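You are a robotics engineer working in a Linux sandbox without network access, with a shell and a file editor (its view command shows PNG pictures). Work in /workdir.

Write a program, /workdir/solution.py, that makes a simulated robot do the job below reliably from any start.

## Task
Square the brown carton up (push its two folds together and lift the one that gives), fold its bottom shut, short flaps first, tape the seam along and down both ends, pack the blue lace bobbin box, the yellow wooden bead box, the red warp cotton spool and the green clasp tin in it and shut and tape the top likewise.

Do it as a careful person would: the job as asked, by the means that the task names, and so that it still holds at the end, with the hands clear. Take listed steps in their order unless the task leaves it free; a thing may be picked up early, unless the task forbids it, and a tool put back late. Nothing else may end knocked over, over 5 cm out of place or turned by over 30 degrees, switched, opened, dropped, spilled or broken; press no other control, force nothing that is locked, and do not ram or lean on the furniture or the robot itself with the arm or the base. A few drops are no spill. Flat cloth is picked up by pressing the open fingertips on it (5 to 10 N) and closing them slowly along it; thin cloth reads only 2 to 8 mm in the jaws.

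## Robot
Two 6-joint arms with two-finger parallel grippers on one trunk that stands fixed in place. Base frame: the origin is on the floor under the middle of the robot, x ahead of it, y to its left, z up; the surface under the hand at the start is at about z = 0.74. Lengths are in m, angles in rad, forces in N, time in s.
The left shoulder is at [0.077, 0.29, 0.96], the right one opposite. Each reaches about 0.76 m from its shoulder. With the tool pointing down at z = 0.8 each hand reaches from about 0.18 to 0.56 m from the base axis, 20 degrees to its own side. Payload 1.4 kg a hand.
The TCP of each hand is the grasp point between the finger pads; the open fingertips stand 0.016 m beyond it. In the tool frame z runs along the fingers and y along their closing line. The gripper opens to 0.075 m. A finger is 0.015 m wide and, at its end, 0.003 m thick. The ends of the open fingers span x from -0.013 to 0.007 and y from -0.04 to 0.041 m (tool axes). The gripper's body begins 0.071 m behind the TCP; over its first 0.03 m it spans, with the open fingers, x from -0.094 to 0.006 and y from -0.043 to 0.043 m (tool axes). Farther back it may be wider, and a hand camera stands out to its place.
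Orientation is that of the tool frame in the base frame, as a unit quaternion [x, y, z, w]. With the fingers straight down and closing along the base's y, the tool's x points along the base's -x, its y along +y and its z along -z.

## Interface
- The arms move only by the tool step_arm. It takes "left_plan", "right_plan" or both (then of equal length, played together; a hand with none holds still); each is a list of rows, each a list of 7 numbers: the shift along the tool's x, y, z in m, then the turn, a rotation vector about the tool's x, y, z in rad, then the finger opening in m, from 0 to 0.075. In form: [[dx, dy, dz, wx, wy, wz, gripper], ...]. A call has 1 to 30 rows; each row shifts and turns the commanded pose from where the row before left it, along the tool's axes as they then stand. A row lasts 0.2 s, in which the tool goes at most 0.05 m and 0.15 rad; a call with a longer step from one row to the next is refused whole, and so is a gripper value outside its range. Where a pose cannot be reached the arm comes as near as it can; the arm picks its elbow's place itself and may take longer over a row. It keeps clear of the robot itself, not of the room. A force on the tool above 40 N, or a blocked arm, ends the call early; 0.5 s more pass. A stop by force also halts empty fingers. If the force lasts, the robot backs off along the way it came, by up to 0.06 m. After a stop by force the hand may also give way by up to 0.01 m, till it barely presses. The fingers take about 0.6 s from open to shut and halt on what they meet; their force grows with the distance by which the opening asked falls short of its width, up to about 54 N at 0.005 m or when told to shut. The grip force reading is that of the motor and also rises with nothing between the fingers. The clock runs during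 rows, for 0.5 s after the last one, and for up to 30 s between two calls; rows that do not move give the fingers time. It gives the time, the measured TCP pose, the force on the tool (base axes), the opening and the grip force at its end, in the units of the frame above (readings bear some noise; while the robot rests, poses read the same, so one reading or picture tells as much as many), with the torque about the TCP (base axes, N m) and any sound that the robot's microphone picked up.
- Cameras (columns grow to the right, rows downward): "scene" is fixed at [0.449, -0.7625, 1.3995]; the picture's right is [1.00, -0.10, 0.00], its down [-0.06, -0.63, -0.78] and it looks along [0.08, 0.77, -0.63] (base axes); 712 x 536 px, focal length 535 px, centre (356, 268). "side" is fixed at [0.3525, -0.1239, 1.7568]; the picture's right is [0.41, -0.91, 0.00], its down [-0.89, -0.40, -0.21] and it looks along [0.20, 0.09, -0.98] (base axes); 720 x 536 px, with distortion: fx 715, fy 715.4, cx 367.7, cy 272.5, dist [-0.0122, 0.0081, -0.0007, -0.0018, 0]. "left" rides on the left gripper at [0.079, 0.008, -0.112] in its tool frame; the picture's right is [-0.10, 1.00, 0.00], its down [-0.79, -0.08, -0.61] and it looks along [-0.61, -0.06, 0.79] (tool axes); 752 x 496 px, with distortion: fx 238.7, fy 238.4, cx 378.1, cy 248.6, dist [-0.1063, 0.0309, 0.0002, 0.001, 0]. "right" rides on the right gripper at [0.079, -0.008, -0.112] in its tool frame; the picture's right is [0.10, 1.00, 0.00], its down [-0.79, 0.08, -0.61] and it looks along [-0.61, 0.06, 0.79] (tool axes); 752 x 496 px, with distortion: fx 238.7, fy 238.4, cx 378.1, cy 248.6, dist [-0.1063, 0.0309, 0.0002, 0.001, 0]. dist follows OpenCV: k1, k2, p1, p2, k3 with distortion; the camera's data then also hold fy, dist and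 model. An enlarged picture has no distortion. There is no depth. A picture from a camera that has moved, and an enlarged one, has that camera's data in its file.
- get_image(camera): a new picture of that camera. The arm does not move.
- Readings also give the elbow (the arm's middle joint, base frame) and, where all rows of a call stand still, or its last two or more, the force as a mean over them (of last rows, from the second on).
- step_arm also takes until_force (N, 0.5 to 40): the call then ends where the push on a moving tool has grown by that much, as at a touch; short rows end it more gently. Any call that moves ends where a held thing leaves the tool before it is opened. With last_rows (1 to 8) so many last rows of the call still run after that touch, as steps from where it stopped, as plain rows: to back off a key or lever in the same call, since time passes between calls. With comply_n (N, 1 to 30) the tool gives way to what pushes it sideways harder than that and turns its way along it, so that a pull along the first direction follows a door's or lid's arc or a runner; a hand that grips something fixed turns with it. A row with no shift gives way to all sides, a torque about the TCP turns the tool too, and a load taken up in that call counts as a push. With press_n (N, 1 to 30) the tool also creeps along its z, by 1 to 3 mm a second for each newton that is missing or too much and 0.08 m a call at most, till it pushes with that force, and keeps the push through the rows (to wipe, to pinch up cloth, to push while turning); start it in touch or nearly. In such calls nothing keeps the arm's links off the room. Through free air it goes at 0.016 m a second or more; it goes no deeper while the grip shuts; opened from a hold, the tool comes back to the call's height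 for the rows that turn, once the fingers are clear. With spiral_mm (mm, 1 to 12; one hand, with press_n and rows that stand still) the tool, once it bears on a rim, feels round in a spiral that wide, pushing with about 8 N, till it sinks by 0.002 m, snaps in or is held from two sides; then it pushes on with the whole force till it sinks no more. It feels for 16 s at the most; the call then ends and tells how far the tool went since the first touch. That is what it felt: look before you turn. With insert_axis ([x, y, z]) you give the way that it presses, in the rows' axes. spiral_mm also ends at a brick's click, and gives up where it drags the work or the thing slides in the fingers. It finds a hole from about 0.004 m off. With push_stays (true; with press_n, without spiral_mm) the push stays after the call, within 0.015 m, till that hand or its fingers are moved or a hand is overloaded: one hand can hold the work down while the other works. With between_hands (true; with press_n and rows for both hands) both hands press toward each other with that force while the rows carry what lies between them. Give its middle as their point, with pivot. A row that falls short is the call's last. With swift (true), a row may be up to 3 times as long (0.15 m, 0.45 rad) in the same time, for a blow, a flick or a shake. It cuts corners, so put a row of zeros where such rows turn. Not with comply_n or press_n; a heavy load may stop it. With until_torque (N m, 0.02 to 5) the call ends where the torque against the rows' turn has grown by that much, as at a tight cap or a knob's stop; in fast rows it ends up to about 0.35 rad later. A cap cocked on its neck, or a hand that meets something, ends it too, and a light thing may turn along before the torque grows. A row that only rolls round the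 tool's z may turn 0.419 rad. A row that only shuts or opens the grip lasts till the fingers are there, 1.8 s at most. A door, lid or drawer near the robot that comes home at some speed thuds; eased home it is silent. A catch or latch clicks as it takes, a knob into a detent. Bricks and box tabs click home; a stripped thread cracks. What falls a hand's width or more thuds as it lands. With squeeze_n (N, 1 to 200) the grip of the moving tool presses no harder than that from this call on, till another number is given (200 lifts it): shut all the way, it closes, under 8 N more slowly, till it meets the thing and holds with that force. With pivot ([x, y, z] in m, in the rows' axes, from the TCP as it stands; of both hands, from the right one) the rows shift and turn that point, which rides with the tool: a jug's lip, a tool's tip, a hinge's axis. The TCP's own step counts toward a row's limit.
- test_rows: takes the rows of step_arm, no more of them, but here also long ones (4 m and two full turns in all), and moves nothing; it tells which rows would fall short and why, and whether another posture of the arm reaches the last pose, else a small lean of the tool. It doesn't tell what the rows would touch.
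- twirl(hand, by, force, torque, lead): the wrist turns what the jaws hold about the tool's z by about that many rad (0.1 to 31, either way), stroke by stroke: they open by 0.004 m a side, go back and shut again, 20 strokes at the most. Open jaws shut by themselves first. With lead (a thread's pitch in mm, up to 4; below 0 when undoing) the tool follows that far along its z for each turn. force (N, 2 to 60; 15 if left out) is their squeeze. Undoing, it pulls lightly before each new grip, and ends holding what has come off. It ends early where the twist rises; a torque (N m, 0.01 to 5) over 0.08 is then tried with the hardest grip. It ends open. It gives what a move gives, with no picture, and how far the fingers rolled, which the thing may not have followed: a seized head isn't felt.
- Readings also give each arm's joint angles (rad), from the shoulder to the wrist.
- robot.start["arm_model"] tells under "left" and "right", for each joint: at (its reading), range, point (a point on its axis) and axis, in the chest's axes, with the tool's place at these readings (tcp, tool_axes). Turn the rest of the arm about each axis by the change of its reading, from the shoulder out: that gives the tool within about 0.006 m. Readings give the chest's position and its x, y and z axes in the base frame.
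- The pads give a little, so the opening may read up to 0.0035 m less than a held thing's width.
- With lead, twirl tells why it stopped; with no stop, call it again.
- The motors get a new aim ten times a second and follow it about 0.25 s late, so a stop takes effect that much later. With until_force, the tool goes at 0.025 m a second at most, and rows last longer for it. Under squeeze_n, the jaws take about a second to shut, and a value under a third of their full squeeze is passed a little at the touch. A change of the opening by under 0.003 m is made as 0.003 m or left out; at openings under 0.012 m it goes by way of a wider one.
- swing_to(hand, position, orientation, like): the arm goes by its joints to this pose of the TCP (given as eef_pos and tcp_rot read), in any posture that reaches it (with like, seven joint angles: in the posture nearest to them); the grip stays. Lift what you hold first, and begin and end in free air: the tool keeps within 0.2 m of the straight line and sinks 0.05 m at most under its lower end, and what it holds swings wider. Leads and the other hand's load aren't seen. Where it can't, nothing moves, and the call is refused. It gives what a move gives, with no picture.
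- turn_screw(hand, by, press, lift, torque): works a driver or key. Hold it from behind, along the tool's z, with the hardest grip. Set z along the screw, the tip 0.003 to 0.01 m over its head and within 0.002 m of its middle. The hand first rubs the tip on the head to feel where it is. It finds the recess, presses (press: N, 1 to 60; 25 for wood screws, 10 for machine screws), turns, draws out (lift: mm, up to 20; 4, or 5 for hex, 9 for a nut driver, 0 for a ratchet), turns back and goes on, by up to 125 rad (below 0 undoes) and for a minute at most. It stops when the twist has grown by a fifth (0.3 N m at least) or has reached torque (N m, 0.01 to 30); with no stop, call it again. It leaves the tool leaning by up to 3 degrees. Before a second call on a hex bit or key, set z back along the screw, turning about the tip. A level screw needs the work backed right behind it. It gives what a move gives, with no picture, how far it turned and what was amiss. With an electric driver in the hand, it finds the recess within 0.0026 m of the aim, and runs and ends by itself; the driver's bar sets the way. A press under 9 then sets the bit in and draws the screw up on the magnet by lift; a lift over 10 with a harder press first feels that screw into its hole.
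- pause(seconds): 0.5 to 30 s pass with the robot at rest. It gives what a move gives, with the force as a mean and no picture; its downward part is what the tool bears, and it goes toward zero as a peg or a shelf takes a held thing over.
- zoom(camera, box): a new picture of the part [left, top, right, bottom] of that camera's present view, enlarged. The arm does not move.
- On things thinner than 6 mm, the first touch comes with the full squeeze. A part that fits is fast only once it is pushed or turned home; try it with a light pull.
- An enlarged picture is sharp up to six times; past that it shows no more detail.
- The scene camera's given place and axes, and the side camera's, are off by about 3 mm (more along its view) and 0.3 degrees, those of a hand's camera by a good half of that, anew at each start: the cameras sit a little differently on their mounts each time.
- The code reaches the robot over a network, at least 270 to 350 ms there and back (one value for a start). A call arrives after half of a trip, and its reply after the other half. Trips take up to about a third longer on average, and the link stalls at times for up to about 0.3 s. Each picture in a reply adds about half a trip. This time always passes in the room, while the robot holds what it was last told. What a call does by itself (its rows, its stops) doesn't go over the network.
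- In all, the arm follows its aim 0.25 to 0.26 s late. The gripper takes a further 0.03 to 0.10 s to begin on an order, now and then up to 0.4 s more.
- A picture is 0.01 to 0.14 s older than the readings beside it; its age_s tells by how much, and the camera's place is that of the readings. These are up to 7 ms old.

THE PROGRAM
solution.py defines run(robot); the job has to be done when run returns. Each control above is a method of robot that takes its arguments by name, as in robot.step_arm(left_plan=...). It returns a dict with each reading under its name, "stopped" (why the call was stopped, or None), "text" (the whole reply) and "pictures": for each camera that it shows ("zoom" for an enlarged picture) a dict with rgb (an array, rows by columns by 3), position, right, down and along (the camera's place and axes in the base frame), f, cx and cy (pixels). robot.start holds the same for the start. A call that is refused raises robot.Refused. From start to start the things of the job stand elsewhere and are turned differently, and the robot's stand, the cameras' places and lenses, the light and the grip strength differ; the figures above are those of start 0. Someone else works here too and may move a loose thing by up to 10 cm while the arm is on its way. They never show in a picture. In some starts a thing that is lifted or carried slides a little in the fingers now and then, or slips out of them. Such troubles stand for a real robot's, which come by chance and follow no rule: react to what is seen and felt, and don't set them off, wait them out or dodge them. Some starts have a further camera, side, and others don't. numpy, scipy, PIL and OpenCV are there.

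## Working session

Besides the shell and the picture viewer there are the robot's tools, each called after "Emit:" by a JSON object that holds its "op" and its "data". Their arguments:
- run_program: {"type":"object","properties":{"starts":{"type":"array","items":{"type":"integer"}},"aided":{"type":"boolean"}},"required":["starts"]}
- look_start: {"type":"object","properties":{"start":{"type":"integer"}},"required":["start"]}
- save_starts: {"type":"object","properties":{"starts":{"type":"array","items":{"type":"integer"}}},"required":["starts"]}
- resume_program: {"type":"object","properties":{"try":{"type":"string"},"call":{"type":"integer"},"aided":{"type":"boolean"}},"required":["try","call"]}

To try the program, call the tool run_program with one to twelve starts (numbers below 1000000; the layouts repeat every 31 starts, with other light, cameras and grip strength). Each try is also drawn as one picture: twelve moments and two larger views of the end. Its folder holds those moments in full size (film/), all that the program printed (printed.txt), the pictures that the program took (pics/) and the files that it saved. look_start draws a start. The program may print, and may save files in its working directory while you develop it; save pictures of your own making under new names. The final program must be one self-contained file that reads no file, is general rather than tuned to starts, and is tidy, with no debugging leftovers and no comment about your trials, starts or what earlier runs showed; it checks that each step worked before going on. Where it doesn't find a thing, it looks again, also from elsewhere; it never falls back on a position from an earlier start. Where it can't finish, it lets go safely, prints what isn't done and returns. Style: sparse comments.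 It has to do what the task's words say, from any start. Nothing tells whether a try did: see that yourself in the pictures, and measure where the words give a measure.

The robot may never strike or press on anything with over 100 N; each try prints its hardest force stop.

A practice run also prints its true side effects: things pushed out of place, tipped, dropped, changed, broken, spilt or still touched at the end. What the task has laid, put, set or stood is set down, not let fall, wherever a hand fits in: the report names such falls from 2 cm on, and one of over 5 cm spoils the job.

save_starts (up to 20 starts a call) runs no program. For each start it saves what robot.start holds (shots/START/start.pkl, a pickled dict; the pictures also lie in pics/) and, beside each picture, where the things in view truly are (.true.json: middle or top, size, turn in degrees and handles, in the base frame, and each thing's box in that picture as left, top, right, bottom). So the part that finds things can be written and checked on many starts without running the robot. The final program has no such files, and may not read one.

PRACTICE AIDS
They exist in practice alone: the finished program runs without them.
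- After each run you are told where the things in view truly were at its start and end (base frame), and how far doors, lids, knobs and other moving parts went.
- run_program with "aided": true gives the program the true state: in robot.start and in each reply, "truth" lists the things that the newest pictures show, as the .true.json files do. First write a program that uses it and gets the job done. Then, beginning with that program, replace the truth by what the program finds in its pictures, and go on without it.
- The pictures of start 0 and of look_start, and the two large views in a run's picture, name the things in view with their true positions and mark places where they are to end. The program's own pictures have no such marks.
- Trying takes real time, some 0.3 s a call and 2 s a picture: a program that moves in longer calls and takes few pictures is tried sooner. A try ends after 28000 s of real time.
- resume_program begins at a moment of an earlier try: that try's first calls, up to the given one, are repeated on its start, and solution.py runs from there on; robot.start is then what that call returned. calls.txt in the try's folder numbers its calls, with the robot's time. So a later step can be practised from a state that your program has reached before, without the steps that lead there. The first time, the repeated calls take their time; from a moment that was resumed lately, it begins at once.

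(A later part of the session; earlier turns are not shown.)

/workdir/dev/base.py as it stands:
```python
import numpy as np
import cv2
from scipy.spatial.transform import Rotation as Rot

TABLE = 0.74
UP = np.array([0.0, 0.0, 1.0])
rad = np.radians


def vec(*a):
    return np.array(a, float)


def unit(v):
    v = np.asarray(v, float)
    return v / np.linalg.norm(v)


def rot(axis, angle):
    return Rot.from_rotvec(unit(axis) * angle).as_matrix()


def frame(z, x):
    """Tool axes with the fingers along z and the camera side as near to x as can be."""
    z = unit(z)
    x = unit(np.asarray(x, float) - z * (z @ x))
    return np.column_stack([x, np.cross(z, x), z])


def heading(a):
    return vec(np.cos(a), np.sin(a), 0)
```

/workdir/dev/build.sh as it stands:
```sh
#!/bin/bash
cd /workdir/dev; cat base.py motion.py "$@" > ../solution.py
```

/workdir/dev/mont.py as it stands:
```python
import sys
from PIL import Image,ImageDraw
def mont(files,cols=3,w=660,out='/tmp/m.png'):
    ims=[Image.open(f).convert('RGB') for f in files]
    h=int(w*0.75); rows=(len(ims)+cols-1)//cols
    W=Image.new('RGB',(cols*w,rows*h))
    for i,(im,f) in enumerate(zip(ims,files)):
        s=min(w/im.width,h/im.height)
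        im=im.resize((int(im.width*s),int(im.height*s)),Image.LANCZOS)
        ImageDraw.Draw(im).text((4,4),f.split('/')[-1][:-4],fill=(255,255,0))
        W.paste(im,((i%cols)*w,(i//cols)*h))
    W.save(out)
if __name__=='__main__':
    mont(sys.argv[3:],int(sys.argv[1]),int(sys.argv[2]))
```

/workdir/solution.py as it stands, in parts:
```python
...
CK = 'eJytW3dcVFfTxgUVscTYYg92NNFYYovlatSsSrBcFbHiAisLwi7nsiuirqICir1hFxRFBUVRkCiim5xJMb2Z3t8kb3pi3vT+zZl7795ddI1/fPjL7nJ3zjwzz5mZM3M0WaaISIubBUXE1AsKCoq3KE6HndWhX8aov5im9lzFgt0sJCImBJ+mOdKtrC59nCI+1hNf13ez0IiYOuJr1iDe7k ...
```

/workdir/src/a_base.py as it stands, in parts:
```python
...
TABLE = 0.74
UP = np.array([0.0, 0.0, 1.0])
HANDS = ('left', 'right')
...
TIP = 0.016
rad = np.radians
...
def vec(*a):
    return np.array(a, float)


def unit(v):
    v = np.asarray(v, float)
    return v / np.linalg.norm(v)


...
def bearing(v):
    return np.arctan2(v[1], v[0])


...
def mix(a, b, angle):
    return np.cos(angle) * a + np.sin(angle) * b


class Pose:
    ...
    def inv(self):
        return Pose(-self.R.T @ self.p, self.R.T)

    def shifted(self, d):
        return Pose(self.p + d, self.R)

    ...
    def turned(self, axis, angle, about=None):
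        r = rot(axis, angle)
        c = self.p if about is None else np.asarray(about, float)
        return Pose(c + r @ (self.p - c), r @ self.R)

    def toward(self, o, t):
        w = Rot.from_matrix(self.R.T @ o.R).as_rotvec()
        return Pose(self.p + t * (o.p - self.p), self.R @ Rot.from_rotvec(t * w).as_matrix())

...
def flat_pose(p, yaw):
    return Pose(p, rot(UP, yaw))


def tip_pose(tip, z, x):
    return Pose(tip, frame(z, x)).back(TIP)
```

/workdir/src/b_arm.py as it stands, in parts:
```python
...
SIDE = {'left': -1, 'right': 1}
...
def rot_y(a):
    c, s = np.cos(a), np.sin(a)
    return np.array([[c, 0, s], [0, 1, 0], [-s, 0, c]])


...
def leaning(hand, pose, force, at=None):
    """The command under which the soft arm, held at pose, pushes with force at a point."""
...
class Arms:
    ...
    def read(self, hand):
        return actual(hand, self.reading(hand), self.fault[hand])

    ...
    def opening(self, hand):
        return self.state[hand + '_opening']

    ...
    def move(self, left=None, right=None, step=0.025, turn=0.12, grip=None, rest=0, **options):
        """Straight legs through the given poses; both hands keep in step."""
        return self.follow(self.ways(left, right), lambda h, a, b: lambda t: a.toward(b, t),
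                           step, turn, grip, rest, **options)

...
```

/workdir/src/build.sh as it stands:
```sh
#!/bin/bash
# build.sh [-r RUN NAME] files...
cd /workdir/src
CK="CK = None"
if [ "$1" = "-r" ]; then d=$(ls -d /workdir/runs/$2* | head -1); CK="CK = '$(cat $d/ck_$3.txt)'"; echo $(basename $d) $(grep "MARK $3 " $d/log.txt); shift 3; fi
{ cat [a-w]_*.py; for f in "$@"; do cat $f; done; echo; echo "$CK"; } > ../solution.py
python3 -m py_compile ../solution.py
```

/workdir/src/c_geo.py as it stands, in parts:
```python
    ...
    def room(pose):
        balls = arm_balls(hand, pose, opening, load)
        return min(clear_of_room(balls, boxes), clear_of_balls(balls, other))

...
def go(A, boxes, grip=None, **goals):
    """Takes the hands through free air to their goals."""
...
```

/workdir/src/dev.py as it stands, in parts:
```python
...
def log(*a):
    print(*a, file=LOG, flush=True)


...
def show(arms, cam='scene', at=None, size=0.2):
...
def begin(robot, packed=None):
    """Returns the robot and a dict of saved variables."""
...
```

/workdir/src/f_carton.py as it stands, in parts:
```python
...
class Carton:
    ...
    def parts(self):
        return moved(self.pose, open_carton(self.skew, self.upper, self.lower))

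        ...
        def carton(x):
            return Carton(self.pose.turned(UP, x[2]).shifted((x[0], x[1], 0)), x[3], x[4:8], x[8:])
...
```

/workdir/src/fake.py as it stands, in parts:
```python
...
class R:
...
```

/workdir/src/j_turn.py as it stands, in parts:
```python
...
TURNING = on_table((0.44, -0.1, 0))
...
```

```bash
cd /workdir; d=$(ls -d runs/* | tail -1); sed -n '15,200p' $d/log.txt | cut -c1-200; python3 dev/mont.py 4 400 $d/pics/*zoom.png $(ls $d/pics/*.png | tail -4)
```

```text
#114 t228 l [368 -76 924] e[15 -19 24|-6 -4 -0] F[-3 4 19] o59.5 
#115 t234 r [541 -312 1065] e[-8 -1 -8|0 3 -1] F[1 -2 -2] o21.8 
== MARK gun call 115
#116 t239 l [368 -77 924] e[7 -12 20|-4 -3 -0] F[-4 7 19] o59.5 
#116 t239 r [528 -249 1042] e[22 -26 -2|-10 -8 -3] F[4 -5 -4] o21.8 
   roller [   2. -109.  -58.] lean -1 side 1 yaw -0
#117 t241 r [529 -248 1054] e[23 -26 -4|-10 -8 -3] F[4 -5 -7] o21.8 ['heard: rip']
   roller [   4. -109.  -46.] lean -1 side 1 yaw -0
#118 t242 r [529 -248 1068] e[23 -26 -5|-10 -8 -4] F[5 -6 -6] o21.8 ['heard: rip']
   roller [   5. -109.  -32.] lean -1 side 1 yaw -0
#119 t244 r [530 -248 1084] e[23 -26 -4|-10 -8 -4] F[3 -4 -6] o21.8 ['heard: rip']
   roller [   5. -109.  -16.] lean -1 side 1 yaw -0
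#120 t249 l [367 -76 923] e[17 -23 26|-6 -5 -0] F[-5 5 20] o59.8 ['heard: rip, rip, rip']
#120 t249 r [447 -156 1116] e[5 -0 8|0 -2 0] F[3 0 4] o21.8 
   roller [ -1. -22.  13.] lean 10 side -0 yaw -0
#121 t251 l [368 -75 949] e[-1 0 -2|-0 0 -0] F[0 -1 -1] o60.1 
#122 t254 l [442 -68 949] e[0 1 -0|0 -1 0] F[4 -1 1] o0.0 
#123 t256 l [441 -68 922] e[-6 -14 27|-7 2 -1] F[-0 1 15] o0.0 
#124 t263 r [283 32 1078] e[-5 2 -7|0 2 1] F[0 -0 -2] o21.8 ['heard: rip, rip, rip']
#125 t266 r [254 66 1027] e[-3 4 -6|2 2 1] F[-0 -2 -2] o21.8 
   roller [ -2. 128. -10.] lean 58 side -0 yaw 0
#126 t269 r [265 55 985] e[-6 15 -4|7 3 3] F[-4 3 -2] o21.8 ['heard: rip, rip']
   roller [  1. 115. -55.] lean 57 side 0 yaw 0
#127 t271 r [293 25 1019] e[-8 17 -6|7 3 3] F[-2 5 -6] o21.8 ['heard: snap']
   roller [  6. 114. -54.] lean 42 side 1 yaw 0
#128 t275 l [440 -69 968] e[-1 -0 -2|-0 0 0] F[1 -2 -1] o0.0 
#128 t275 r [327 -16 1162] e[-5 -2 -12|-1 2 0] F[-1 -1 -8] o21.8 
   !!route left 2 -0.038 [0.065 0.136]
#129 t279 l [288 134 1041] e[-3 -1 1|0 -0 -0] F[-0 1 2] o74.9 
#130 t286 r [410 -546 919] e[-3 -5 -3|-3 1 1] F[2 -1 -3] o21.8 
#131 t287 r [403 -537 878] e[-2 -5 -4|-3 1 1] F[1 -2 -4] o21.8 
#132 t288 r [404 -539 789] e[-2 -7 -3|-3 1 1] F[-0 -0 -2] o21.8 
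#133 t290 r [405 -534 765] e[-0 -2 3|-1 -0 1] F[-2 1 4] o21.8 
#134 t293 r [404 -534 766] e[-1 -3 4|-1 -0 0] F[0 0 0] o49.9 
#135 t295 r [389 -559 835] e[1 1 1|0 -0 -0] F[-1 1 -2] o49.9 
#136 t300 l [353 59 1039] e[-3 1 -1|0 0 -0] F[-2 3 -1] o74.9 
#136 t300 r [288 -227 1053] e[-1 0 2|0 0 -0] F[2 -1 1] o74.9 
   carton [ 0.4265 -0.1468  0.91  ] [41. -3. 88. 88. 95. 94. -1. -1. -2. -1.] 0.73 [0.0012 0.0012 0.0039] [('left', 125, 165), ('right', 121, 194), ('scene', 149, 202), ('side', 167, 199)]
   TRUE  [ 0.425 -0.15   0.86 ] 41 bb=90 bt=0 bw=93 fb=90 ft=2 lb=94 lt=0 lw=87 rb=95 rt=-0 rw=87
   PIC141 bb=90 bt=0 bw=93 fb=90 ft=2 lb=94 lt=0 lw=87 rb=95 rw=87 carton[0.369, -0.194, 0.86] -49.0 90
#142 t304 r [288 -227 1053] e[-1 1 2|0 0 -0] F[2 -0 2] o74.9 
== MARK taped call 142
#143 t307 l [324 -32 880] e[-1 -0 0|0 -0 -0] F[1 1 2] o69.9 
#143 t307 r [514 -265 882] e[-1 1 3|-0 0 -0] F[-4 2 1] o0.0 
#144 t310 l [347 -58 880] e[-8 12 -18|4 2 1] F[-3 4 -0] o69.9 
#144 t310 r [496 -239 880] e[15 -10 -8|-4 -6 0] F[9 -8 -0] o0.0 
   PIC145 bb=90 bw=93 fb=90 ft=1 lb=94 lt=0 lw=87 rb=95 rt=-0 rw=87 carton[0.37, -0.197, 0.86] -47.0 90
#146 t314 l [386 -10 888] e[-7 15 -20|4 3 2] F[-6 10 0] o69.9 
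#146 t314 r [465 -233 895] e[15 -13 -5|-5 -4 -2] F[6 -9 -2] o0.0 
   PIC147 bb=90 bw=93 fb=90 ft=1 lb=94 lt=0 lw=87 rb=95 rt=-0 rw=87 carton[0.363, -0.15, 0.873] -67.0 90
#148 t317 l [435 20 890] e[1 14 -13|4 1 4] F[-4 10 1] o69.9 
#148 t317 r [429 -214 892] e[11 -16 -6|-5 -2 -4] F[3 -10 -2] o0.0 
   PIC149 bb=90 bw=93 fb=90 ft=1 lb=94 lt=0 lw=87 rb=95 rt=-0 rw=87 carton[0.364, -0.103, 0.874] -87.0 91
#150 t321 l [438 53 878] e[-0 -0 -2|0 -0 1] F[3 -0 -2] o69.9 
#150 t321 r [429 -248 882] e[0 0 3|0 -0 -0] F[-2 1 0] o0.0 
#151 t325 l [351 97 1039] e[-4 0 -1|0 -0 -0] F[-2 2 -1] o74.9 
#151 t325 r [309 -194 1052] e[0 0 1|0 -0 0] F[0 0 -2] o74.9 
   carton [ 0.4363 -0.0982  0.91  ] [ 3. -3. 90. 88. 95. 94. -2. -1. -2. -1.] 0.73 [0.0013 0.0012 0.0042] [('left', 116, 168), ('right', 117, 183), ('scene', 146, 182), ('side', 143, 176)]
   TRUE  [ 0.4355 -0.1025  0.86  ] 3 bb=90 bt=0 bw=93 fb=90 ft=1 lb=94 lt=0 lw=87 rb=95 rt=-0 rw=87
#156 t328 r [309 -194 1052] e[0 0 2|0 -0 -0] F[0 -1 -2] o74.9 
== MARK yawed call 156
#157 t333 l [412 54 873] e[-1 -0 0|-0 1 0] F[1 1 2] o69.9 
#157 t333 r [429 -252 873] e[1 -0 2|-0 -0 0] F[-2 -0 1] o0.0 
#158 t336 l [415 21 875] e[9 16 -7|2 -0 5] F[-5 16 7] o69.7 
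#158 t336 r [430 -219 874] e[14 -9 0|-2 -2 -4] F[2 -12 -1] o0.0 
   PIC159 bb=90 bw=93 fb=90 ft=-2 lb=94 lt=0 lw=87 rb=95 rt=-0 rw=87 carton[0.368, -0.102, 0.86] -86.0 90
#160 t341 l [430 17 912] e[1 10 -7|3 -0 2] F[-5 12 3] o70.2 
#160 t341 r [441 -219 911] e[8 -10 -5|-4 -3 -1] F[-1 -10 1] o0.0 
   PIC161 bb=90 bt=1 bw=93 fb=90 lb=94 lt=0 lw=87 rb=95 rt=-0 rw=87 carton[0.347, -0.114, 0.865] -79.0 91
#162 t346 l [451 8 849] e[-2 1 -1|0 -1 0] F[-7 1 1] o69.9 
#162 t346 r [452 -211 851] e[-1 -1 1|-1 -1 1] F[-3 2 0] o0.0 
   PIC163 bb=90 bw=93 fb=90 ft=-0 lb=92 lt=-1 lw=87 rb=93 rt=1 rw=87 carton[0.373, -0.115, 0.885] -91.0 180
#164 t349 l [451 52 830] e[-2 -1 2|-1 0 -0] F[-5 -0 1] o69.9 
#164 t349 r [452 -252 834] e[1 1 3|0 -0 -0] F[-3 3 1] o0.0 
#165 t354 l [352 97 992] e[-3 -0 -2|-0 -0 -0] F[3 0 2] o74.9 
#165 t354 r [308 -195 1006] e[-1 -0 2|0 0 0] F[3 -0 2] o74.9 
   carton [ 0.4864 -0.1161  0.8136] [-0. -3. 90. 88. 95. 94. -3. -3. -2. -1.] 0.16 [0.0034 0.0022 0.0165] [('left', 27, 186), ('right', 18, 188), ('scene', 38, 145), ('side', 18, 114)]
   TRUE  [ 0.373  -0.1185  0.813 ] -1 bb=90 bt=1 bw=93 fb=90 ft=-0 lb=92 lt=-1 lw=87 rb=93 rt=1 rw=87
#170 t358 r [308 -195 1006] e[-1 -0 1|0 0 0] F[0 -1 0] o74.9 
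== MARK side call 170
#171 t364 l [420 39 826] e[-2 1 -1|-0 0 0] F[0 0 2] o69.9 
#171 t364 r [419 -269 827] e[1 -0 2|-0 -0 -0] F[0 -1 1] o0.0 
#172 t366 l [410 -10 832] e[-2 2 -4|1 0 1] F[-0 1 -1] o69.9 
#172 t366 r [411 -227 829] e[2 -1 1|-0 -0 -1] F[2 0 -3] o0.0 
   PIC173 bb=90 bw=93 fb=90 ft=-0 lb=92 lt=-1 lw=87 rb=93 rt=1 rw=87 carton[0.357, -0.127, 0.885] -96.0 180
#174 t371 l [431 -1 869] e[-1 1 1|0 -1 0] F[-4 1 1] o69.9 
#174 t371 r [429 -218 868] e[-0 0 3|0 -0 -0] F[-3 2 2] o0.0 
   PIC175 bb=90 bw=93 fb=90 ft=-0 lb=92 lt=-1 lw=87 rb=93 rt=1 rw=87 carton[0.355, -0.13, 0.885] -97.0 180
#176 t375 l [450 8 829] e[-2 1 -1|0 -1 0] F[-4 1 1] o69.9 
#176 t375 r [455 -211 833] e[2 -1 3|0 -1 0] F[-4 2 1] o0.0 
   PIC177 bb=90 bw=93 fb=90 ft=-0 lb=92 lt=-1 lw=87 rb=93 rt=1 rw=87 carton[0.355, -0.13, 0.885] -97.0 180
#178 t379 l [451 52 810] e[-2 -1 1|-0 -0 0] F[-1 -1 0] o69.9 
#178 t379 r [452 -252 813] e[1 0 2|0 -0 -0] F[-5 2 1] o0.0 
#179 t384 l [351 97 973] e[-3 -0 -1|-0 0 -0] F[1 -1 2] o74.9 
#179 t384 r [308 -194 986] e[-1 1 1|1 0 0] F[2 0 2] o74.9 
   carton [ 0.4516 -0.1267  0.8436] [ 6.  3. -3. -3. -0. -1. 88. 90. 95. 94.] 0.06 [0.0029 0.0019 0.0271] [('left', 19, 169), ('right', 10, 179), ('scene', 3, 170), ('side', 7, 147)]
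   TRUE  [ 0.3545 -0.133   0.813 ] -6 bb=90 bt=1 bw=93 fb=90 ft=-0 lb=92 lt=-1 lw=87 rb=93 rt=1 rw=87
#184 t388 r [308 -194 986] e[-1 1 1|1 0 0] F[2 0 1] o74.9 
== MARK upright call 184
```

View /tmp/m.png

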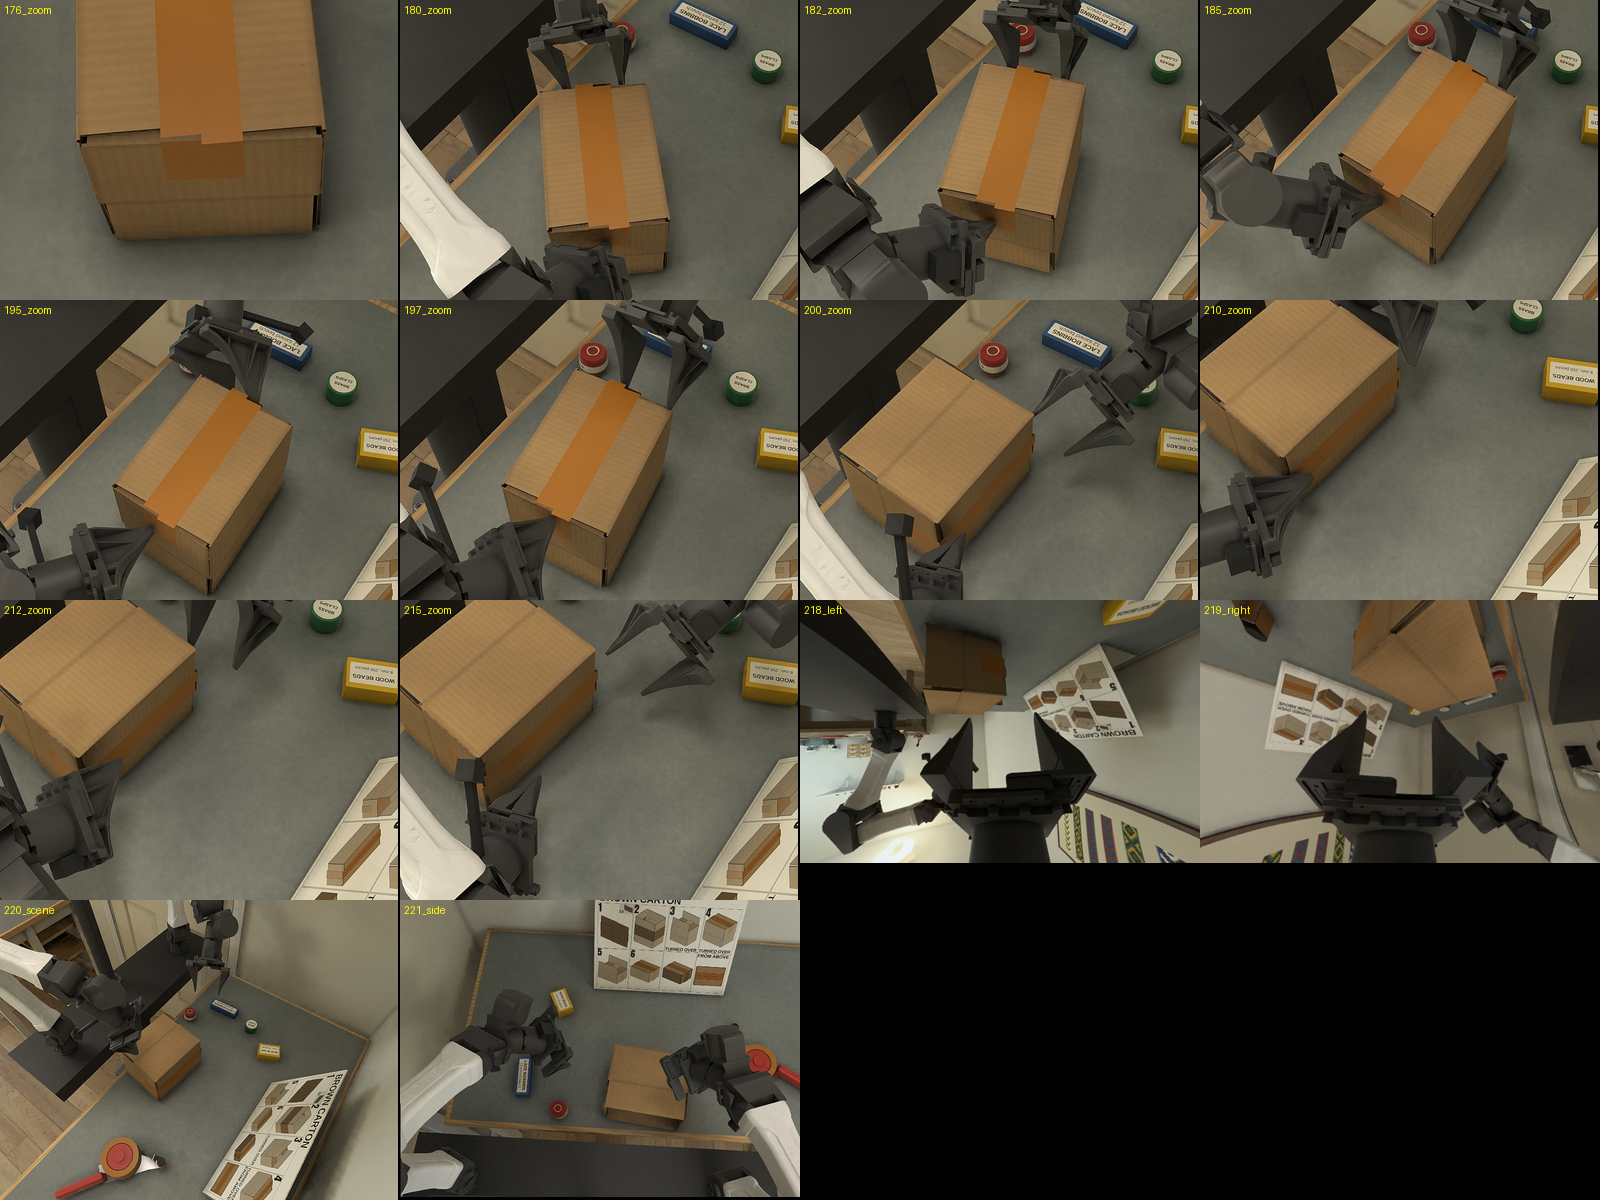

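```bash
cd /workdir/src; cat >> dev.py <<'E'


def true_box(A):
    t = A.robot.now
    g = lambda n: vec(*t[n]['centre']) if n in t else None
    l, r, f, b = g('brown carton left wall'), g('brown carton right wall'), g('brown carton'), g('brown carton back wall')
    c = (l + r) / 2 if l is not None and r is not None else (f + b) / 2 if b is not None and f is not None else None
    if c is None or f is None:
        return log('   BOX ?', l, r, f, b)
    x = unit(c - f)
    log('   BOX', c, 'roll', round(np.degrees(np.arctan2(-x[2], np.hypot(x[0], x[1])))), 'left', l, 'right', r)
E
cat > x_t.py <<'E'
def run(robot):
    A, S = begin(robot, CK)
    place, angle = TURNING, np.pi / 2
    start = A.carton.pose
    corners = start.inv()(np.vstack(A.carton.parts()[0][0]))
    level = flat_pose(start((0, 0, -0.05)), bearing(start.R[:, 1]) - np.pi / 2)
    inside = level.inv() * start
    stance = {'left': (60, 80, 180), 'right': (55, 60, -30) if angle else (35, 35, -60)}

    def middle(t, lift=0.0):
        between = level.toward(place, t)
        pose = Pose(between.p, between.R @ rot_y(t * angle))
        return pose.shifted((TABLE + lift - (pose * inside)(corners)[:, 2].min()) * UP)

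    def clamp(hand, t, lift=0.0, gap=0.0, force=0.0):
        pose, axes = middle(t, lift), level.toward(place, t).R
        steep, slope, spin = rad(stance[hand])
        inward = SIDE[hand] * axes[:, 1]
        tip = pose((0, 0, -0.005)) - (0.108 + gap) * inward
        grip = tip_pose(tip, mix(axes @ rot_y(slope + (t - 0.5) * angle)[:, 0], inward, steep), inward)
        return leaning(hand, grip.turned(grip.R[:, 2], spin), force * inward, tip)

    def see(name):
        log(name)
        show(A, 'side', at=start.p, size=0.25); true_box(A)
        for h in HANDS:
            log('     tips', h, [A.read(h)((-0.003, s * A.opening(h) / 2, TIP)) for s in ((-1, 1) if h == 'left' else (0,))])

    both = lambda *rows: [[clamp(h, *row) for row in rows] for h in HANDS]
    go(A, room(A), **{h: clamp(h, 0, gap=0.035) for h in HANDS}, grip={'left': 0.07, 'right': 0})
    A.move(*both((0, 0, 0.004), (0, 0, 0, 3), (0, 0, 0, 10)), step=0.01)
    see('clamp')
    A.move(*both((0, 0.04, 0, 10)), step=0.01)
    see('lift')
    for t in 0.1, 0.2, 0.3, 0.45, 0.6, 0.8, 1:
        A.move(*both((t, 0.04, 0, 10)), step=0.012, turn=0.06)
        see(t)
E
./build.sh -r 058_start24 yawed dev.py x_t.py; python3 fake.py 24; rm -f /tmp/m.png
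```

```text
058_start24 == MARK yawed call 156

#174 t20 r [440 -212 872] e[0 -0 0|0 -0 -0] F[0 -1 -0] o0.0 
```

Emit:
{"op": "resume_program", "data": {"try": "058_start24", "call": 156, "aided": true}}

```text
start 24: the program ran to its end; ended at 356 s after 19 calls; force stops 0; side effects: carton back bottom is still touched; carton front bottom is still touched; picture: runs/059_start24/film.png
truly, at the start (base frame, m): brown carton middle [0.395, -0.1, 0.741], turned -90.0 degrees; blue lace bobbin box middle [0.352, 0.221, 0.754], turned -176.0 degrees; brown carton inside top [0.35, -0.1, 0.813], turned -90.0 degrees; yellow wooden bead box middle [0.601, 0.135, 0.758], turned -154.0 degrees; red warp cotton spool middle [0.259, 0.109, 0.761], turned -59.0 degrees; green clasp tin middle [0.489, 0.201, 0.757], turned -168.0 degrees; brown carton left bottom flap middle [0.313, -0.07, 0.747], turned to 0.0 degrees (shut 90.0, open 0.0); brown carton front bottom flap middle [0.31, -0.1, 0.741], turned to 0.0 degrees (shut 90.0, open 0.0); brown carton left wall middle [0.395, -0.07, 0.747], turned to 2.0 degrees (shut 90.0, open 0.0); brown carton back bottom flap middle [0.309, -0.24, 0.75], turned to 0.0 degrees (shut 90.0, open 0.0); brown carton back wall middle [0.395, -0.24, 0.75], turned to 178.0 degrees (shut 90.0, open 0.0); brown carton left top flap middle [0.477, -0.07, 0.747], turned to 0.0 degrees (shut 90.0, open 0.0); brown carton front top flap middle [0.48, -0.1, 0.741], turned to 0.0 degrees (shut 90.0, open 0.0); brown carton back top flap middle [0.48, -0.24, 0.75], turned to 0.0 degrees (shut 90.0, open 0.0); red tape gun middle [0.414, -0.486, 0.769], turned 10.0 degrees; door lever middle [0.089, 0.522, 1.021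], turned to -0.0 degrees (shut 0.0, open 40.0)
truly, at the end (base frame, m): brown carton middle [0.359, -0.125, 0.86], turned -73.0 degrees; blue lace bobbin box middle [0.352, 0.221, 0.754], turned -176.0 degrees; brown carton inside top [0.428, -0.104, 0.905], turned -73.0 degrees; yellow wooden bead box middle [0.601, 0.135, 0.758], turned -154.0 degrees; red warp cotton spool middle [0.259, 0.109, 0.761], turned -59.0 degrees; green clasp tin middle [0.489, 0.201, 0.757], turned -168.0 degrees; brown carton right bottom flap middle [0.45, -0.17, 0.904], turned to 94.6 degrees (shut 90.0, open 0.0); brown carton left bottom flap middle [0.408, -0.044, 0.905], turned to 93.4 degrees (shut 90.0, open 0.0); brown carton right wall middle [0.459, -0.204, 0.86], turned to 87.3 degrees (shut 90.0, open 0.0); brown carton left wall middle [0.399, -0.01, 0.86], turned to 87.3 degrees (shut 90.0, open 0.0); brown carton back bottom flap middle [0.464, -0.1, 0.91], turned to 90.3 degrees (shut 90.0, open 0.0); brown carton front bottom flap middle [0.393, -0.115, 0.91], turned to 90.3 degrees (shut 90.0, open 0.0); brown carton back wall middle [0.498, -0.089, 0.86], turned to 92.7 degrees (shut 90.0, open 0.0); brown carton right top flap middle [0.458, -0.204, 0.778], turned to -0.1 degrees (shut 90.0, open 0.0); brown carton left top flap middle [0.399, -0.01, 0.778], turned to 0.1 degrees (shut 90.0, open 0.0); brown carton front top flap middle [0.36, -0.125, 0.775], turned to 0.7 degrees (shut 90.0, open 0.0)
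truly, parts that move: brown carton left bottom flap turns from 90 (shut) to 0 (open) degrees: 0 at the start, 0 to 94.4 on the way, 93.4 at the end; brown carton front bottom flap turns from 90 (shut) to 0 (open) degrees: 0 at the start, 0 to 90.4 on the way, 90.3 at the end; brown carton left wall turns from 90 (shut) to 0 (open) degrees: 2 at the start, 2 to 87.3 on the way, 87.3 at the end; brown carton back bottom flap turns from 90 (shut) to 0 (open) degrees: 0 at the start, 0 to 90.5 on the way, 90.3 at the end; brown carton back wall turns from 90 (shut) to 0 (open) degrees: 178 at the start, 92.7 to 178 on the way, 92.7 at the end; brown carton left top flap turns from 90 (shut) to 0 (open) degrees: 0 at the start, 0 to 0.1 on the way, 0.1 at the end; brown carton front top flap turns from 90 (shut) to 0 (open) degrees: 0 at the start, -0.4 to 1.7 on the way, 0.7 at the end; brown carton back top flap turns from 90 (shut) to 0 (open) degrees: 0 at the start, 0 to 1.9 on the way, 0 at the end
```

```bash
cd /workdir; d=$(ls -d runs/* | tail -1); grep -v PIC $d/log.txt | cut -c1-200; python3 dev/mont.py 3 480 $d/pics/*zoom.png
```

```text
#157 t333 l [420 58 860] e[-1 0 0|-0 0 0] F[0 0 3] o69.9 
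#157 t333 r [438 -254 860] e[1 0 2|-0 -1 -0] F[-0 -2 2] o0.0 
#158 t336 l [420 21 863] e[9 15 -8|2 -0 5] F[-2 13 4] o69.7 
#158 t336 r [434 -219 862] e[12 -8 0|-2 -2 -3] F[1 -12 0] o0.0 
clamp
   BOX [ 0.4365 -0.101   0.8605] roll 0 left [0.43 0.   0.86] right [ 0.443 -0.202  0.861]
     tips left [array([0.4052, 0.0047, 0.8307]), array([0.4442, 0.0064, 0.8885])]
     tips right [array([ 0.445 , -0.207 ,  0.8604])]
#160 t338 l [418 22 898] e[7 16 -13|3 1 5] F[-3 13 -1] o69.9 
#160 t338 r [434 -219 899] e[11 -8 -3|-2 -1 -3] F[2 -10 -3] o0.0 
lift
   BOX [ 0.4345 -0.1     0.896 ] roll 1 left [0.428 0.001 0.894] right [ 0.441 -0.201  0.898]
     tips left [array([0.403 , 0.0057, 0.8663]), array([0.4431, 0.0073, 0.9235])]
     tips right [array([ 0.4441, -0.2065,  0.8971])]
#162 t341 l [421 23 908] e[8 17 -15|3 1 6] F[0 9 -5] o69.9 
#162 t341 r [431 -218 911] e[8 -7 -4|-2 -1 -2] F[1 -8 -2] o0.0 
0.1
   BOX [ 0.4305 -0.0985  0.9065] roll 10 left [0.424 0.003 0.904] right [ 0.437 -0.2    0.909]
     tips left [array([0.4012, 0.0064, 0.8788]), array([0.4498, 0.009 , 0.929 ])]
     tips right [array([ 0.4409, -0.2055,  0.9081])]
#164 t343 l [422 23 916] e[6 17 -16|4 1 5] F[-2 8 -2] o69.9 
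#164 t343 r [431 -218 920] e[7 -7 -4|-2 -1 -2] F[1 -7 -4] o0.0 
0.2
   BOX [ 0.4285 -0.101   0.873 ] roll 0 left [ 0.404 -0.003  0.859] right [ 0.453 -0.199  0.887]
     tips left [array([0.3981, 0.0071, 0.8906]), array([0.454 , 0.0093, 0.9325])]
     tips right [array([ 0.4406, -0.2056,  0.9153])]
#166 t345 l [417 7 937] e[-1 0 1|-0 -1 0] F[-3 1 -0] o69.9 
#166 t345 r [426 -211 933] e[0 0 2|-0 -0 -0] F[-4 1 1] o0.0 
0.3
   BOX [ 0.429 -0.107  0.86 ] roll 0 left [ 0.399 -0.01   0.86 ] right [ 0.459 -0.204  0.86 ]
     tips left [array([ 0.3888, -0.0088,  0.9163]), array([ 0.4495, -0.0091,  0.9509])]
     tips right [array([ 0.4342, -0.1985,  0.927 ])]
#168 t347 l [421 8 936] e[-1 1 -0|0 -1 0] F[-2 1 -2] o69.9 
#168 t347 r [427 -211 937] e[-0 1 4|0 -0 0] F[-4 2 0] o0.0 
0.45
   BOX [ 0.429 -0.107  0.86 ] roll 0 left [ 0.399 -0.01   0.86 ] right [ 0.459 -0.204  0.86 ]
     tips left [array([ 0.3887, -0.007 ,  0.9221]), array([ 0.4558, -0.0084,  0.9418])]
     tips right [array([ 0.4343, -0.1982,  0.929 ])]
#170 t350 l [428 8 928] e[0 0 0|-0 -1 0] F[-3 1 0] o69.9 
#170 t350 r [430 -211 930] e[-0 1 4|0 -0 0] F[-3 2 1] o0.0 
0.6
   BOX [ 0.429 -0.107  0.86 ] roll 0 left [ 0.399 -0.01   0.86 ] right [ 0.459 -0.204  0.86 ]
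     tips left [array([ 0.3925, -0.0063,  0.9226]), array([ 0.4622, -0.0086,  0.926 ])]
     tips right [array([ 0.4354, -0.1983,  0.9204])]
#172 t352 l [437 -1 926] e[4 -10 20|-6 -4 -3] F[-1 2 11] o69.7 
#172 t352 r [436 -209 921] e[1 3 16|3 0 -1] F[-5 -2 7] o0.0 
0.8
   BOX [ 0.43  -0.107  0.86 ] roll 0 left [ 0.4  -0.01  0.86] right [ 0.46  -0.204  0.86 ]
     tips left [array([ 0.4005, -0.0129,  0.9305]), array([ 0.4683, -0.0213,  0.9165])]
     tips right [array([ 0.4385, -0.1958,  0.911 ])]
#174 t355 l [441 0 926] e[2 -8 54|-14 1 -1] F[-1 11 26] o68.6 
#174 t355 r [443 -207 917] e[2 5 45|9 6 -5] F[-5 -9 23] o0.0 
1
   BOX [ 0.429 -0.107  0.86 ] roll 0 left [ 0.399 -0.01   0.86 ] right [ 0.459 -0.204  0.86 ]
     tips left [array([ 0.4098, -0.0082,  0.9457]), array([ 0.4657, -0.0229,  0.9087])]
     tips right [array([ 0.4415, -0.1935,  0.9082])]
```

View /tmp/m.png

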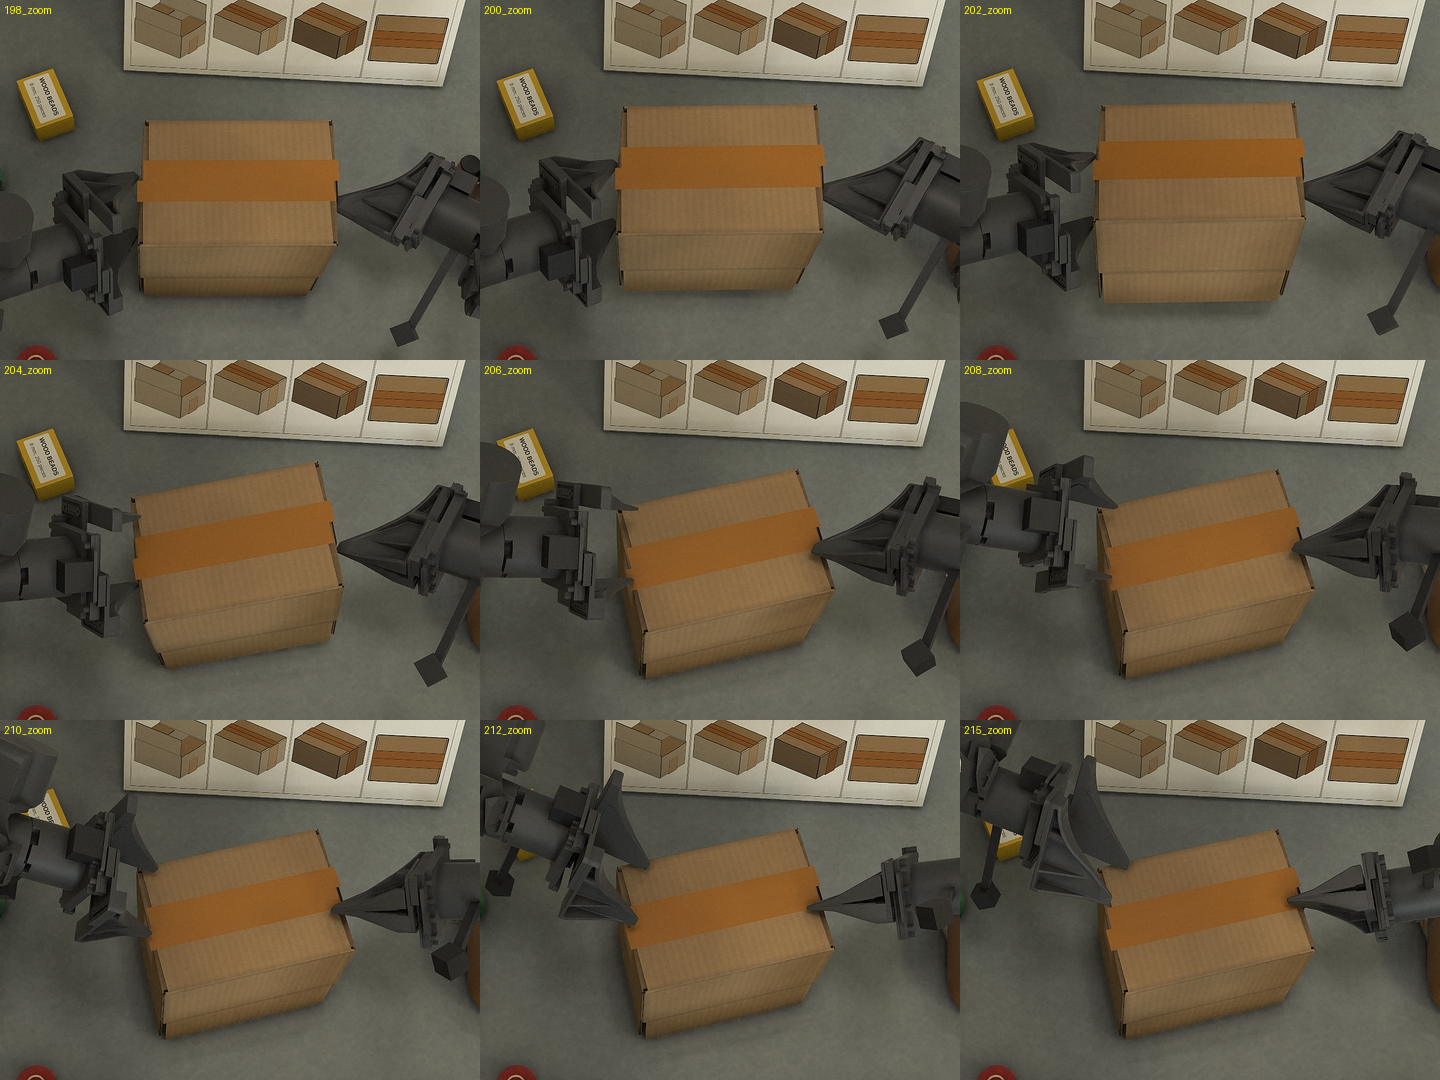

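```bash
cd /workdir/src; python3 - <<'E'
s=open('x_t.py').read()
i=s.index("    both = lambda")
s=s[:i]+'''    both = lambda *rows: [[clamp(h, *row) for row in rows] for h in HANDS]
    stance = {'left': (60, 80, 180), 'right': (55, 60, 0)}
    go(A, room(A), **{h: clamp(h, 0, gap=0.035) for h in HANDS}, grip={'left': 0.0, 'right': 0})
    A.move(*both((0, 0, 0.004), (0, 0, 0, 3), (0, 0, 0, 10)), step=0.01)
    see('clamp')
    A.move(*both((0, 0.015, 0, 10)), step=0.01)
    see('lift')
    for t in 0.1, 0.2, 0.3, 0.45, 0.6, 0.8, 1:
        A.move(*both((t, 0.015, 0, 10)), step=0.012, turn=0.06)
        see(t)
'''
open('x_t.py','w').write(s)
E
./build.sh -r 058_start24 yawed dev.py x_t.py; python3 fake.py 24; rm -f /tmp/m.png
```

```text
058_start24 == MARK yawed call 156

#174 t20 r [439 -213 846] e[-0 -0 -0|-0 0 0] F[0 -1 -0] o0.0 
```

Emit:
{"op": "resume_program", "data": {"try": "058_start24", "call": 156, "aided": true}}

```text
start 24: the program ran to its end; ended at 355 s after 19 calls; force stops 0; side effects: carton right is still touched; carton left is still touched; picture: runs/060_start24/film.png
truly, at the start (base frame, m): brown carton middle [0.395, -0.1, 0.741], turned -90.0 degrees; blue lace bobbin box middle [0.352, 0.221, 0.754], turned -176.0 degrees; brown carton inside top [0.35, -0.1, 0.813], turned -90.0 degrees; yellow wooden bead box middle [0.601, 0.135, 0.758], turned -154.0 degrees; red warp cotton spool middle [0.259, 0.109, 0.761], turned -59.0 degrees; green clasp tin middle [0.489, 0.201, 0.757], turned -168.0 degrees; brown carton left bottom flap middle [0.313, -0.07, 0.747], turned to 0.0 degrees (shut 90.0, open 0.0); brown carton front bottom flap middle [0.31, -0.1, 0.741], turned to 0.0 degrees (shut 90.0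, open 0.0); brown carton left wall middle [0.395, -0.07, 0.747], turned to 2.0 degrees (shut 90.0, open 0.0); brown carton back bottom flap middle [0.309, -0.24, 0.75], turned to 0.0 degrees (shut 90.0, open 0.0); brown carton back wall middle [0.395, -0.24, 0.75], turned to 178.0 degrees (shut 90.0, open 0.0); brown carton left top flap middle [0.477, -0.07, 0.747], turned to 0.0 degrees (shut 90.0, open 0.0); brown carton front top flap middle [0.48, -0.1, 0.741], turned to 0.0 degrees (shut 90.0, open 0.0); brown carton back top flap middle [0.48, -0.24, 0.75], turned to 0.0 degrees (shut 90.0, open 0.0); red tape gun middle [0.414, -0.486, 0.769], turned 10.0 degrees; door lever middle [0.089, 0.522, 1.021], turned to -0.0 degrees (shut 0.0, open 40.0)
truly, at the end (base frame, m): brown carton middle [0.327, -0.101, 0.861], turned -87.0 degrees; blue lace bobbin box middle [0.352, 0.221, 0.754], turned -176.0 degrees; brown carton inside top [0.398, -0.098, 0.905], turned -87.0 degrees; yellow wooden bead box middle [0.601, 0.135, 0.758], turned -154.0 degrees; red warp cotton spool middle [0.259, 0.109, 0.761], turned -59.0 degrees; green clasp tin middle [0.489, 0.201, 0.757], turned -168.0 degrees; brown carton right wall middle [0.404, -0.202, 0.861], turned to 87.3 degrees (shut 90.0, open 0.0); brown carton left wall middle [0.393, 0.001, 0.86], turned to 87.3 degrees (shut 90.0, open 0.0); brown carton left top flap middle [0.393, 0.0, 0.778], turned to 0.0 degrees (shut 90.0, open 0.0); brown carton right top flap middle [0.404, -0.203, 0.779], turned to -0.0 degrees (shut 90.0, open 0.0); brown carton right bottom flap middle [0.403, -0.167, 0.904], turned to 94.9 degrees (shut 90.0, open 0.0); brown carton left bottom flap middle [0.394, -0.035, 0.905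], turned to 93.9 degrees (shut 90.0, open 0.0); brown carton back wall middle [0.47, -0.1, 0.861], turned to 92.7 degrees (shut 90.0, open 0.0); brown carton back bottom flap middle [0.435, -0.102, 0.91], turned to 90.3 degrees (shut 90.0, open 0.0); brown carton back top flap middle [0.469, -0.101, 0.775], turned to 1.2 degrees (shut 90.0, open 0.0); brown carton front bottom flap middle [0.362, -0.099, 0.91], turned to 90.3 degrees (shut 90.0, open 0.0)
truly, parts that move: brown carton left bottom flap turns from 90 (shut) to 0 (open) degrees: 0 at the start, 0 to 94.2 on the way, 93.9 at the end; brown carton front bottom flap turns from 90 (shut) to 0 (open) degrees: 0 at the start, 0 to 90.3 on the way, 90.3 at the end; brown carton left wall turns from 90 (shut) to 0 (open) degrees: 2 at the start, 2 to 87.3 on the way, 87.3 at the end; brown carton back bottom flap turns from 90 (shut) to 0 (open) degrees: 0 at the start, 0 to 90.4 on the way, 90.3 at the end; brown carton back wall turns from 90 (shut) to 0 (open) degrees: 178 at the start, 92.7 to 178 on the way, 92.7 at the end; brown carton left top flap turns from 90 (shut) to 0 (open) degrees: 0 at the start, 0 to 0 on the way, 0 at the end; brown carton front top flap turns from 90 (shut) to 0 (open) degrees: 0 at the start, 0 to 1.1 on the way, 0.3 at the end; brown carton back top flap turns from 90 (shut) to 0 (open) degrees: 0 at the start, 0 to 1.2 on the way, 1.2 at the end
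```

```bash
cd /workdir; d=$(ls -d runs/* | tail -1); grep -v PIC $d/log.txt | cut -c1-200; python3 dev/mont.py 3 400 $d/pics/*zoom.png
```

```text
#157 t334 l [420 59 860] e[-1 1 0|-0 0 0] F[-0 -0 3] o0.0 
#157 t334 r [437 -255 859] e[1 -0 1|-0 -1 -0] F[-0 -2 2] o0.0 
#158 t336 l [421 22 862] e[10 16 -9|2 0 6] F[-2 12 -0] o0.0 
#158 t336 r [433 -219 861] e[9 -7 1|-1 -1 -3] F[1 -12 -2] o0.0 
clamp
   BOX [ 0.4365 -0.0995  0.8605] roll 0 left [0.432 0.002 0.86 ] right [ 0.441 -0.201  0.861]
     tips left [array([0.4261, 0.0066, 0.8591]), array([0.4261, 0.0066, 0.8591])]
     tips right [array([ 0.4433, -0.2069,  0.8584])]
#160 t338 l [419 23 871] e[8 17 -15|3 1 5] F[2 9 -4] o0.0 
#160 t338 r [433 -218 875] e[9 -6 -1|-1 -1 -3] F[2 -9 -4] o0.0 
lift
   BOX [ 0.429  -0.099   0.8675] roll 0 left [0.418 0.002 0.861] right [ 0.44  -0.2    0.874]
     tips left [array([0.4237, 0.0076, 0.8675]), array([0.4237, 0.0076, 0.8675])]
     tips right [array([ 0.4433, -0.206 ,  0.8721])]
#162 t340 l [419 23 880] e[6 18 -18|4 2 5] F[-0 7 -3] o0.0 
#162 t340 r [431 -218 887] e[6 -6 -2|-1 -0 -2] F[1 -7 -2] o0.0 
0.1
   BOX [ 0.428  -0.099   0.8775] roll 9 left [0.419 0.002 0.871] right [ 0.437 -0.2    0.884]
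     tips left [array([0.4237, 0.0082, 0.8764]), array([0.4237, 0.0082, 0.8764])]
     tips right [array([ 0.4407, -0.206 ,  0.882 ])]
#164 t342 l [420 23 888] e[4 17 -18|4 2 5] F[2 7 -1] o0.0 
#164 t342 r [431 -218 895] e[6 -5 -3|-2 -1 -2] F[0 -8 -2] o0.0 
0.2
   BOX [ 0.4285 -0.099   0.8855] roll 17 left [0.42  0.002 0.879] right [ 0.437 -0.2    0.892]
     tips left [array([0.4239, 0.0082, 0.8838]), array([0.4239, 0.0082, 0.8838])]
     tips right [array([ 0.4403, -0.2061,  0.8893])]
#166 t345 l [423 23 896] e[4 17 -16|4 1 5] F[-3 10 -1] o0.0 
#166 t345 r [433 -218 901] e[6 -6 -3|-2 -1 -1] F[0 -8 -2] o0.0 
0.3
   BOX [ 0.402 -0.1    0.861] roll 0 left [0.393 0.001 0.86 ] right [ 0.411 -0.201  0.862]
     tips left [array([0.4259, 0.0078, 0.891 ]), array([0.4259, 0.0078, 0.891 ])]
     tips right [array([ 0.4407, -0.2064,  0.8935])]
#168 t347 l [425 22 898] e[2 15 -13|4 1 4] F[-4 11 0] o0.0 
#168 t347 r [433 -219 904] e[5 -6 -1|-2 -1 -1] F[-2 -8 0] o0.0 
0.45
   BOX [ 0.401  -0.1005  0.8605] roll 0 left [0.393 0.001 0.86 ] right [ 0.409 -0.202  0.861]
     tips left [array([0.4273, 0.007 , 0.893 ]), array([0.4273, 0.007 , 0.893 ])]
     tips right [array([ 0.4392, -0.2072,  0.8945])]
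#170 t349 l [429 22 890] e[1 14 -14|4 1 3] F[-5 10 0] o0.0 
#170 t349 r [435 -219 897] e[4 -6 -2|-2 -2 -0] F[-4 -8 1] o0.0 
0.6
   BOX [ 0.4   -0.101  0.86 ] roll 0 left [0.393 0.    0.86 ] right [ 0.407 -0.202  0.86 ]
     tips left [array([0.429 , 0.0068, 0.8844]), array([0.429 , 0.0068, 0.8844])]
     tips right [array([ 0.4389, -0.2077,  0.886 ])]
#172 t352 l [433 22 868] e[-1 13 -13|5 1 3] F[-5 10 -0] o0.0 
#172 t352 r [438 -220 875] e[3 -7 -3|-2 -2 -0] F[-4 -8 1] o0.0 
0.8
   BOX [ 0.3995 -0.1015  0.8605] roll 0 left [0.393 0.    0.86 ] right [ 0.406 -0.203  0.861]
     tips left [array([0.4313, 0.0063, 0.8629]), array([0.4313, 0.0063, 0.8629])]
     tips right [array([ 0.4385, -0.2082,  0.8636])]
#174 t354 l [437 22 835] e[-2 13 -12|5 1 1] F[-7 9 1] o0.0 
#174 t354 r [440 -220 843] e[1 -7 -3|-2 -2 1] F[-4 -9 0] o0.0 
1
   BOX [ 0.3985 -0.1005  0.8605] roll 0 left [0.393 0.001 0.86 ] right [ 0.404 -0.202  0.861]
     tips left [array([0.4343, 0.0064, 0.8309]), array([0.4343, 0.0064, 0.8309])]
     tips right [array([ 0.4376, -0.2084,  0.8317])]
```

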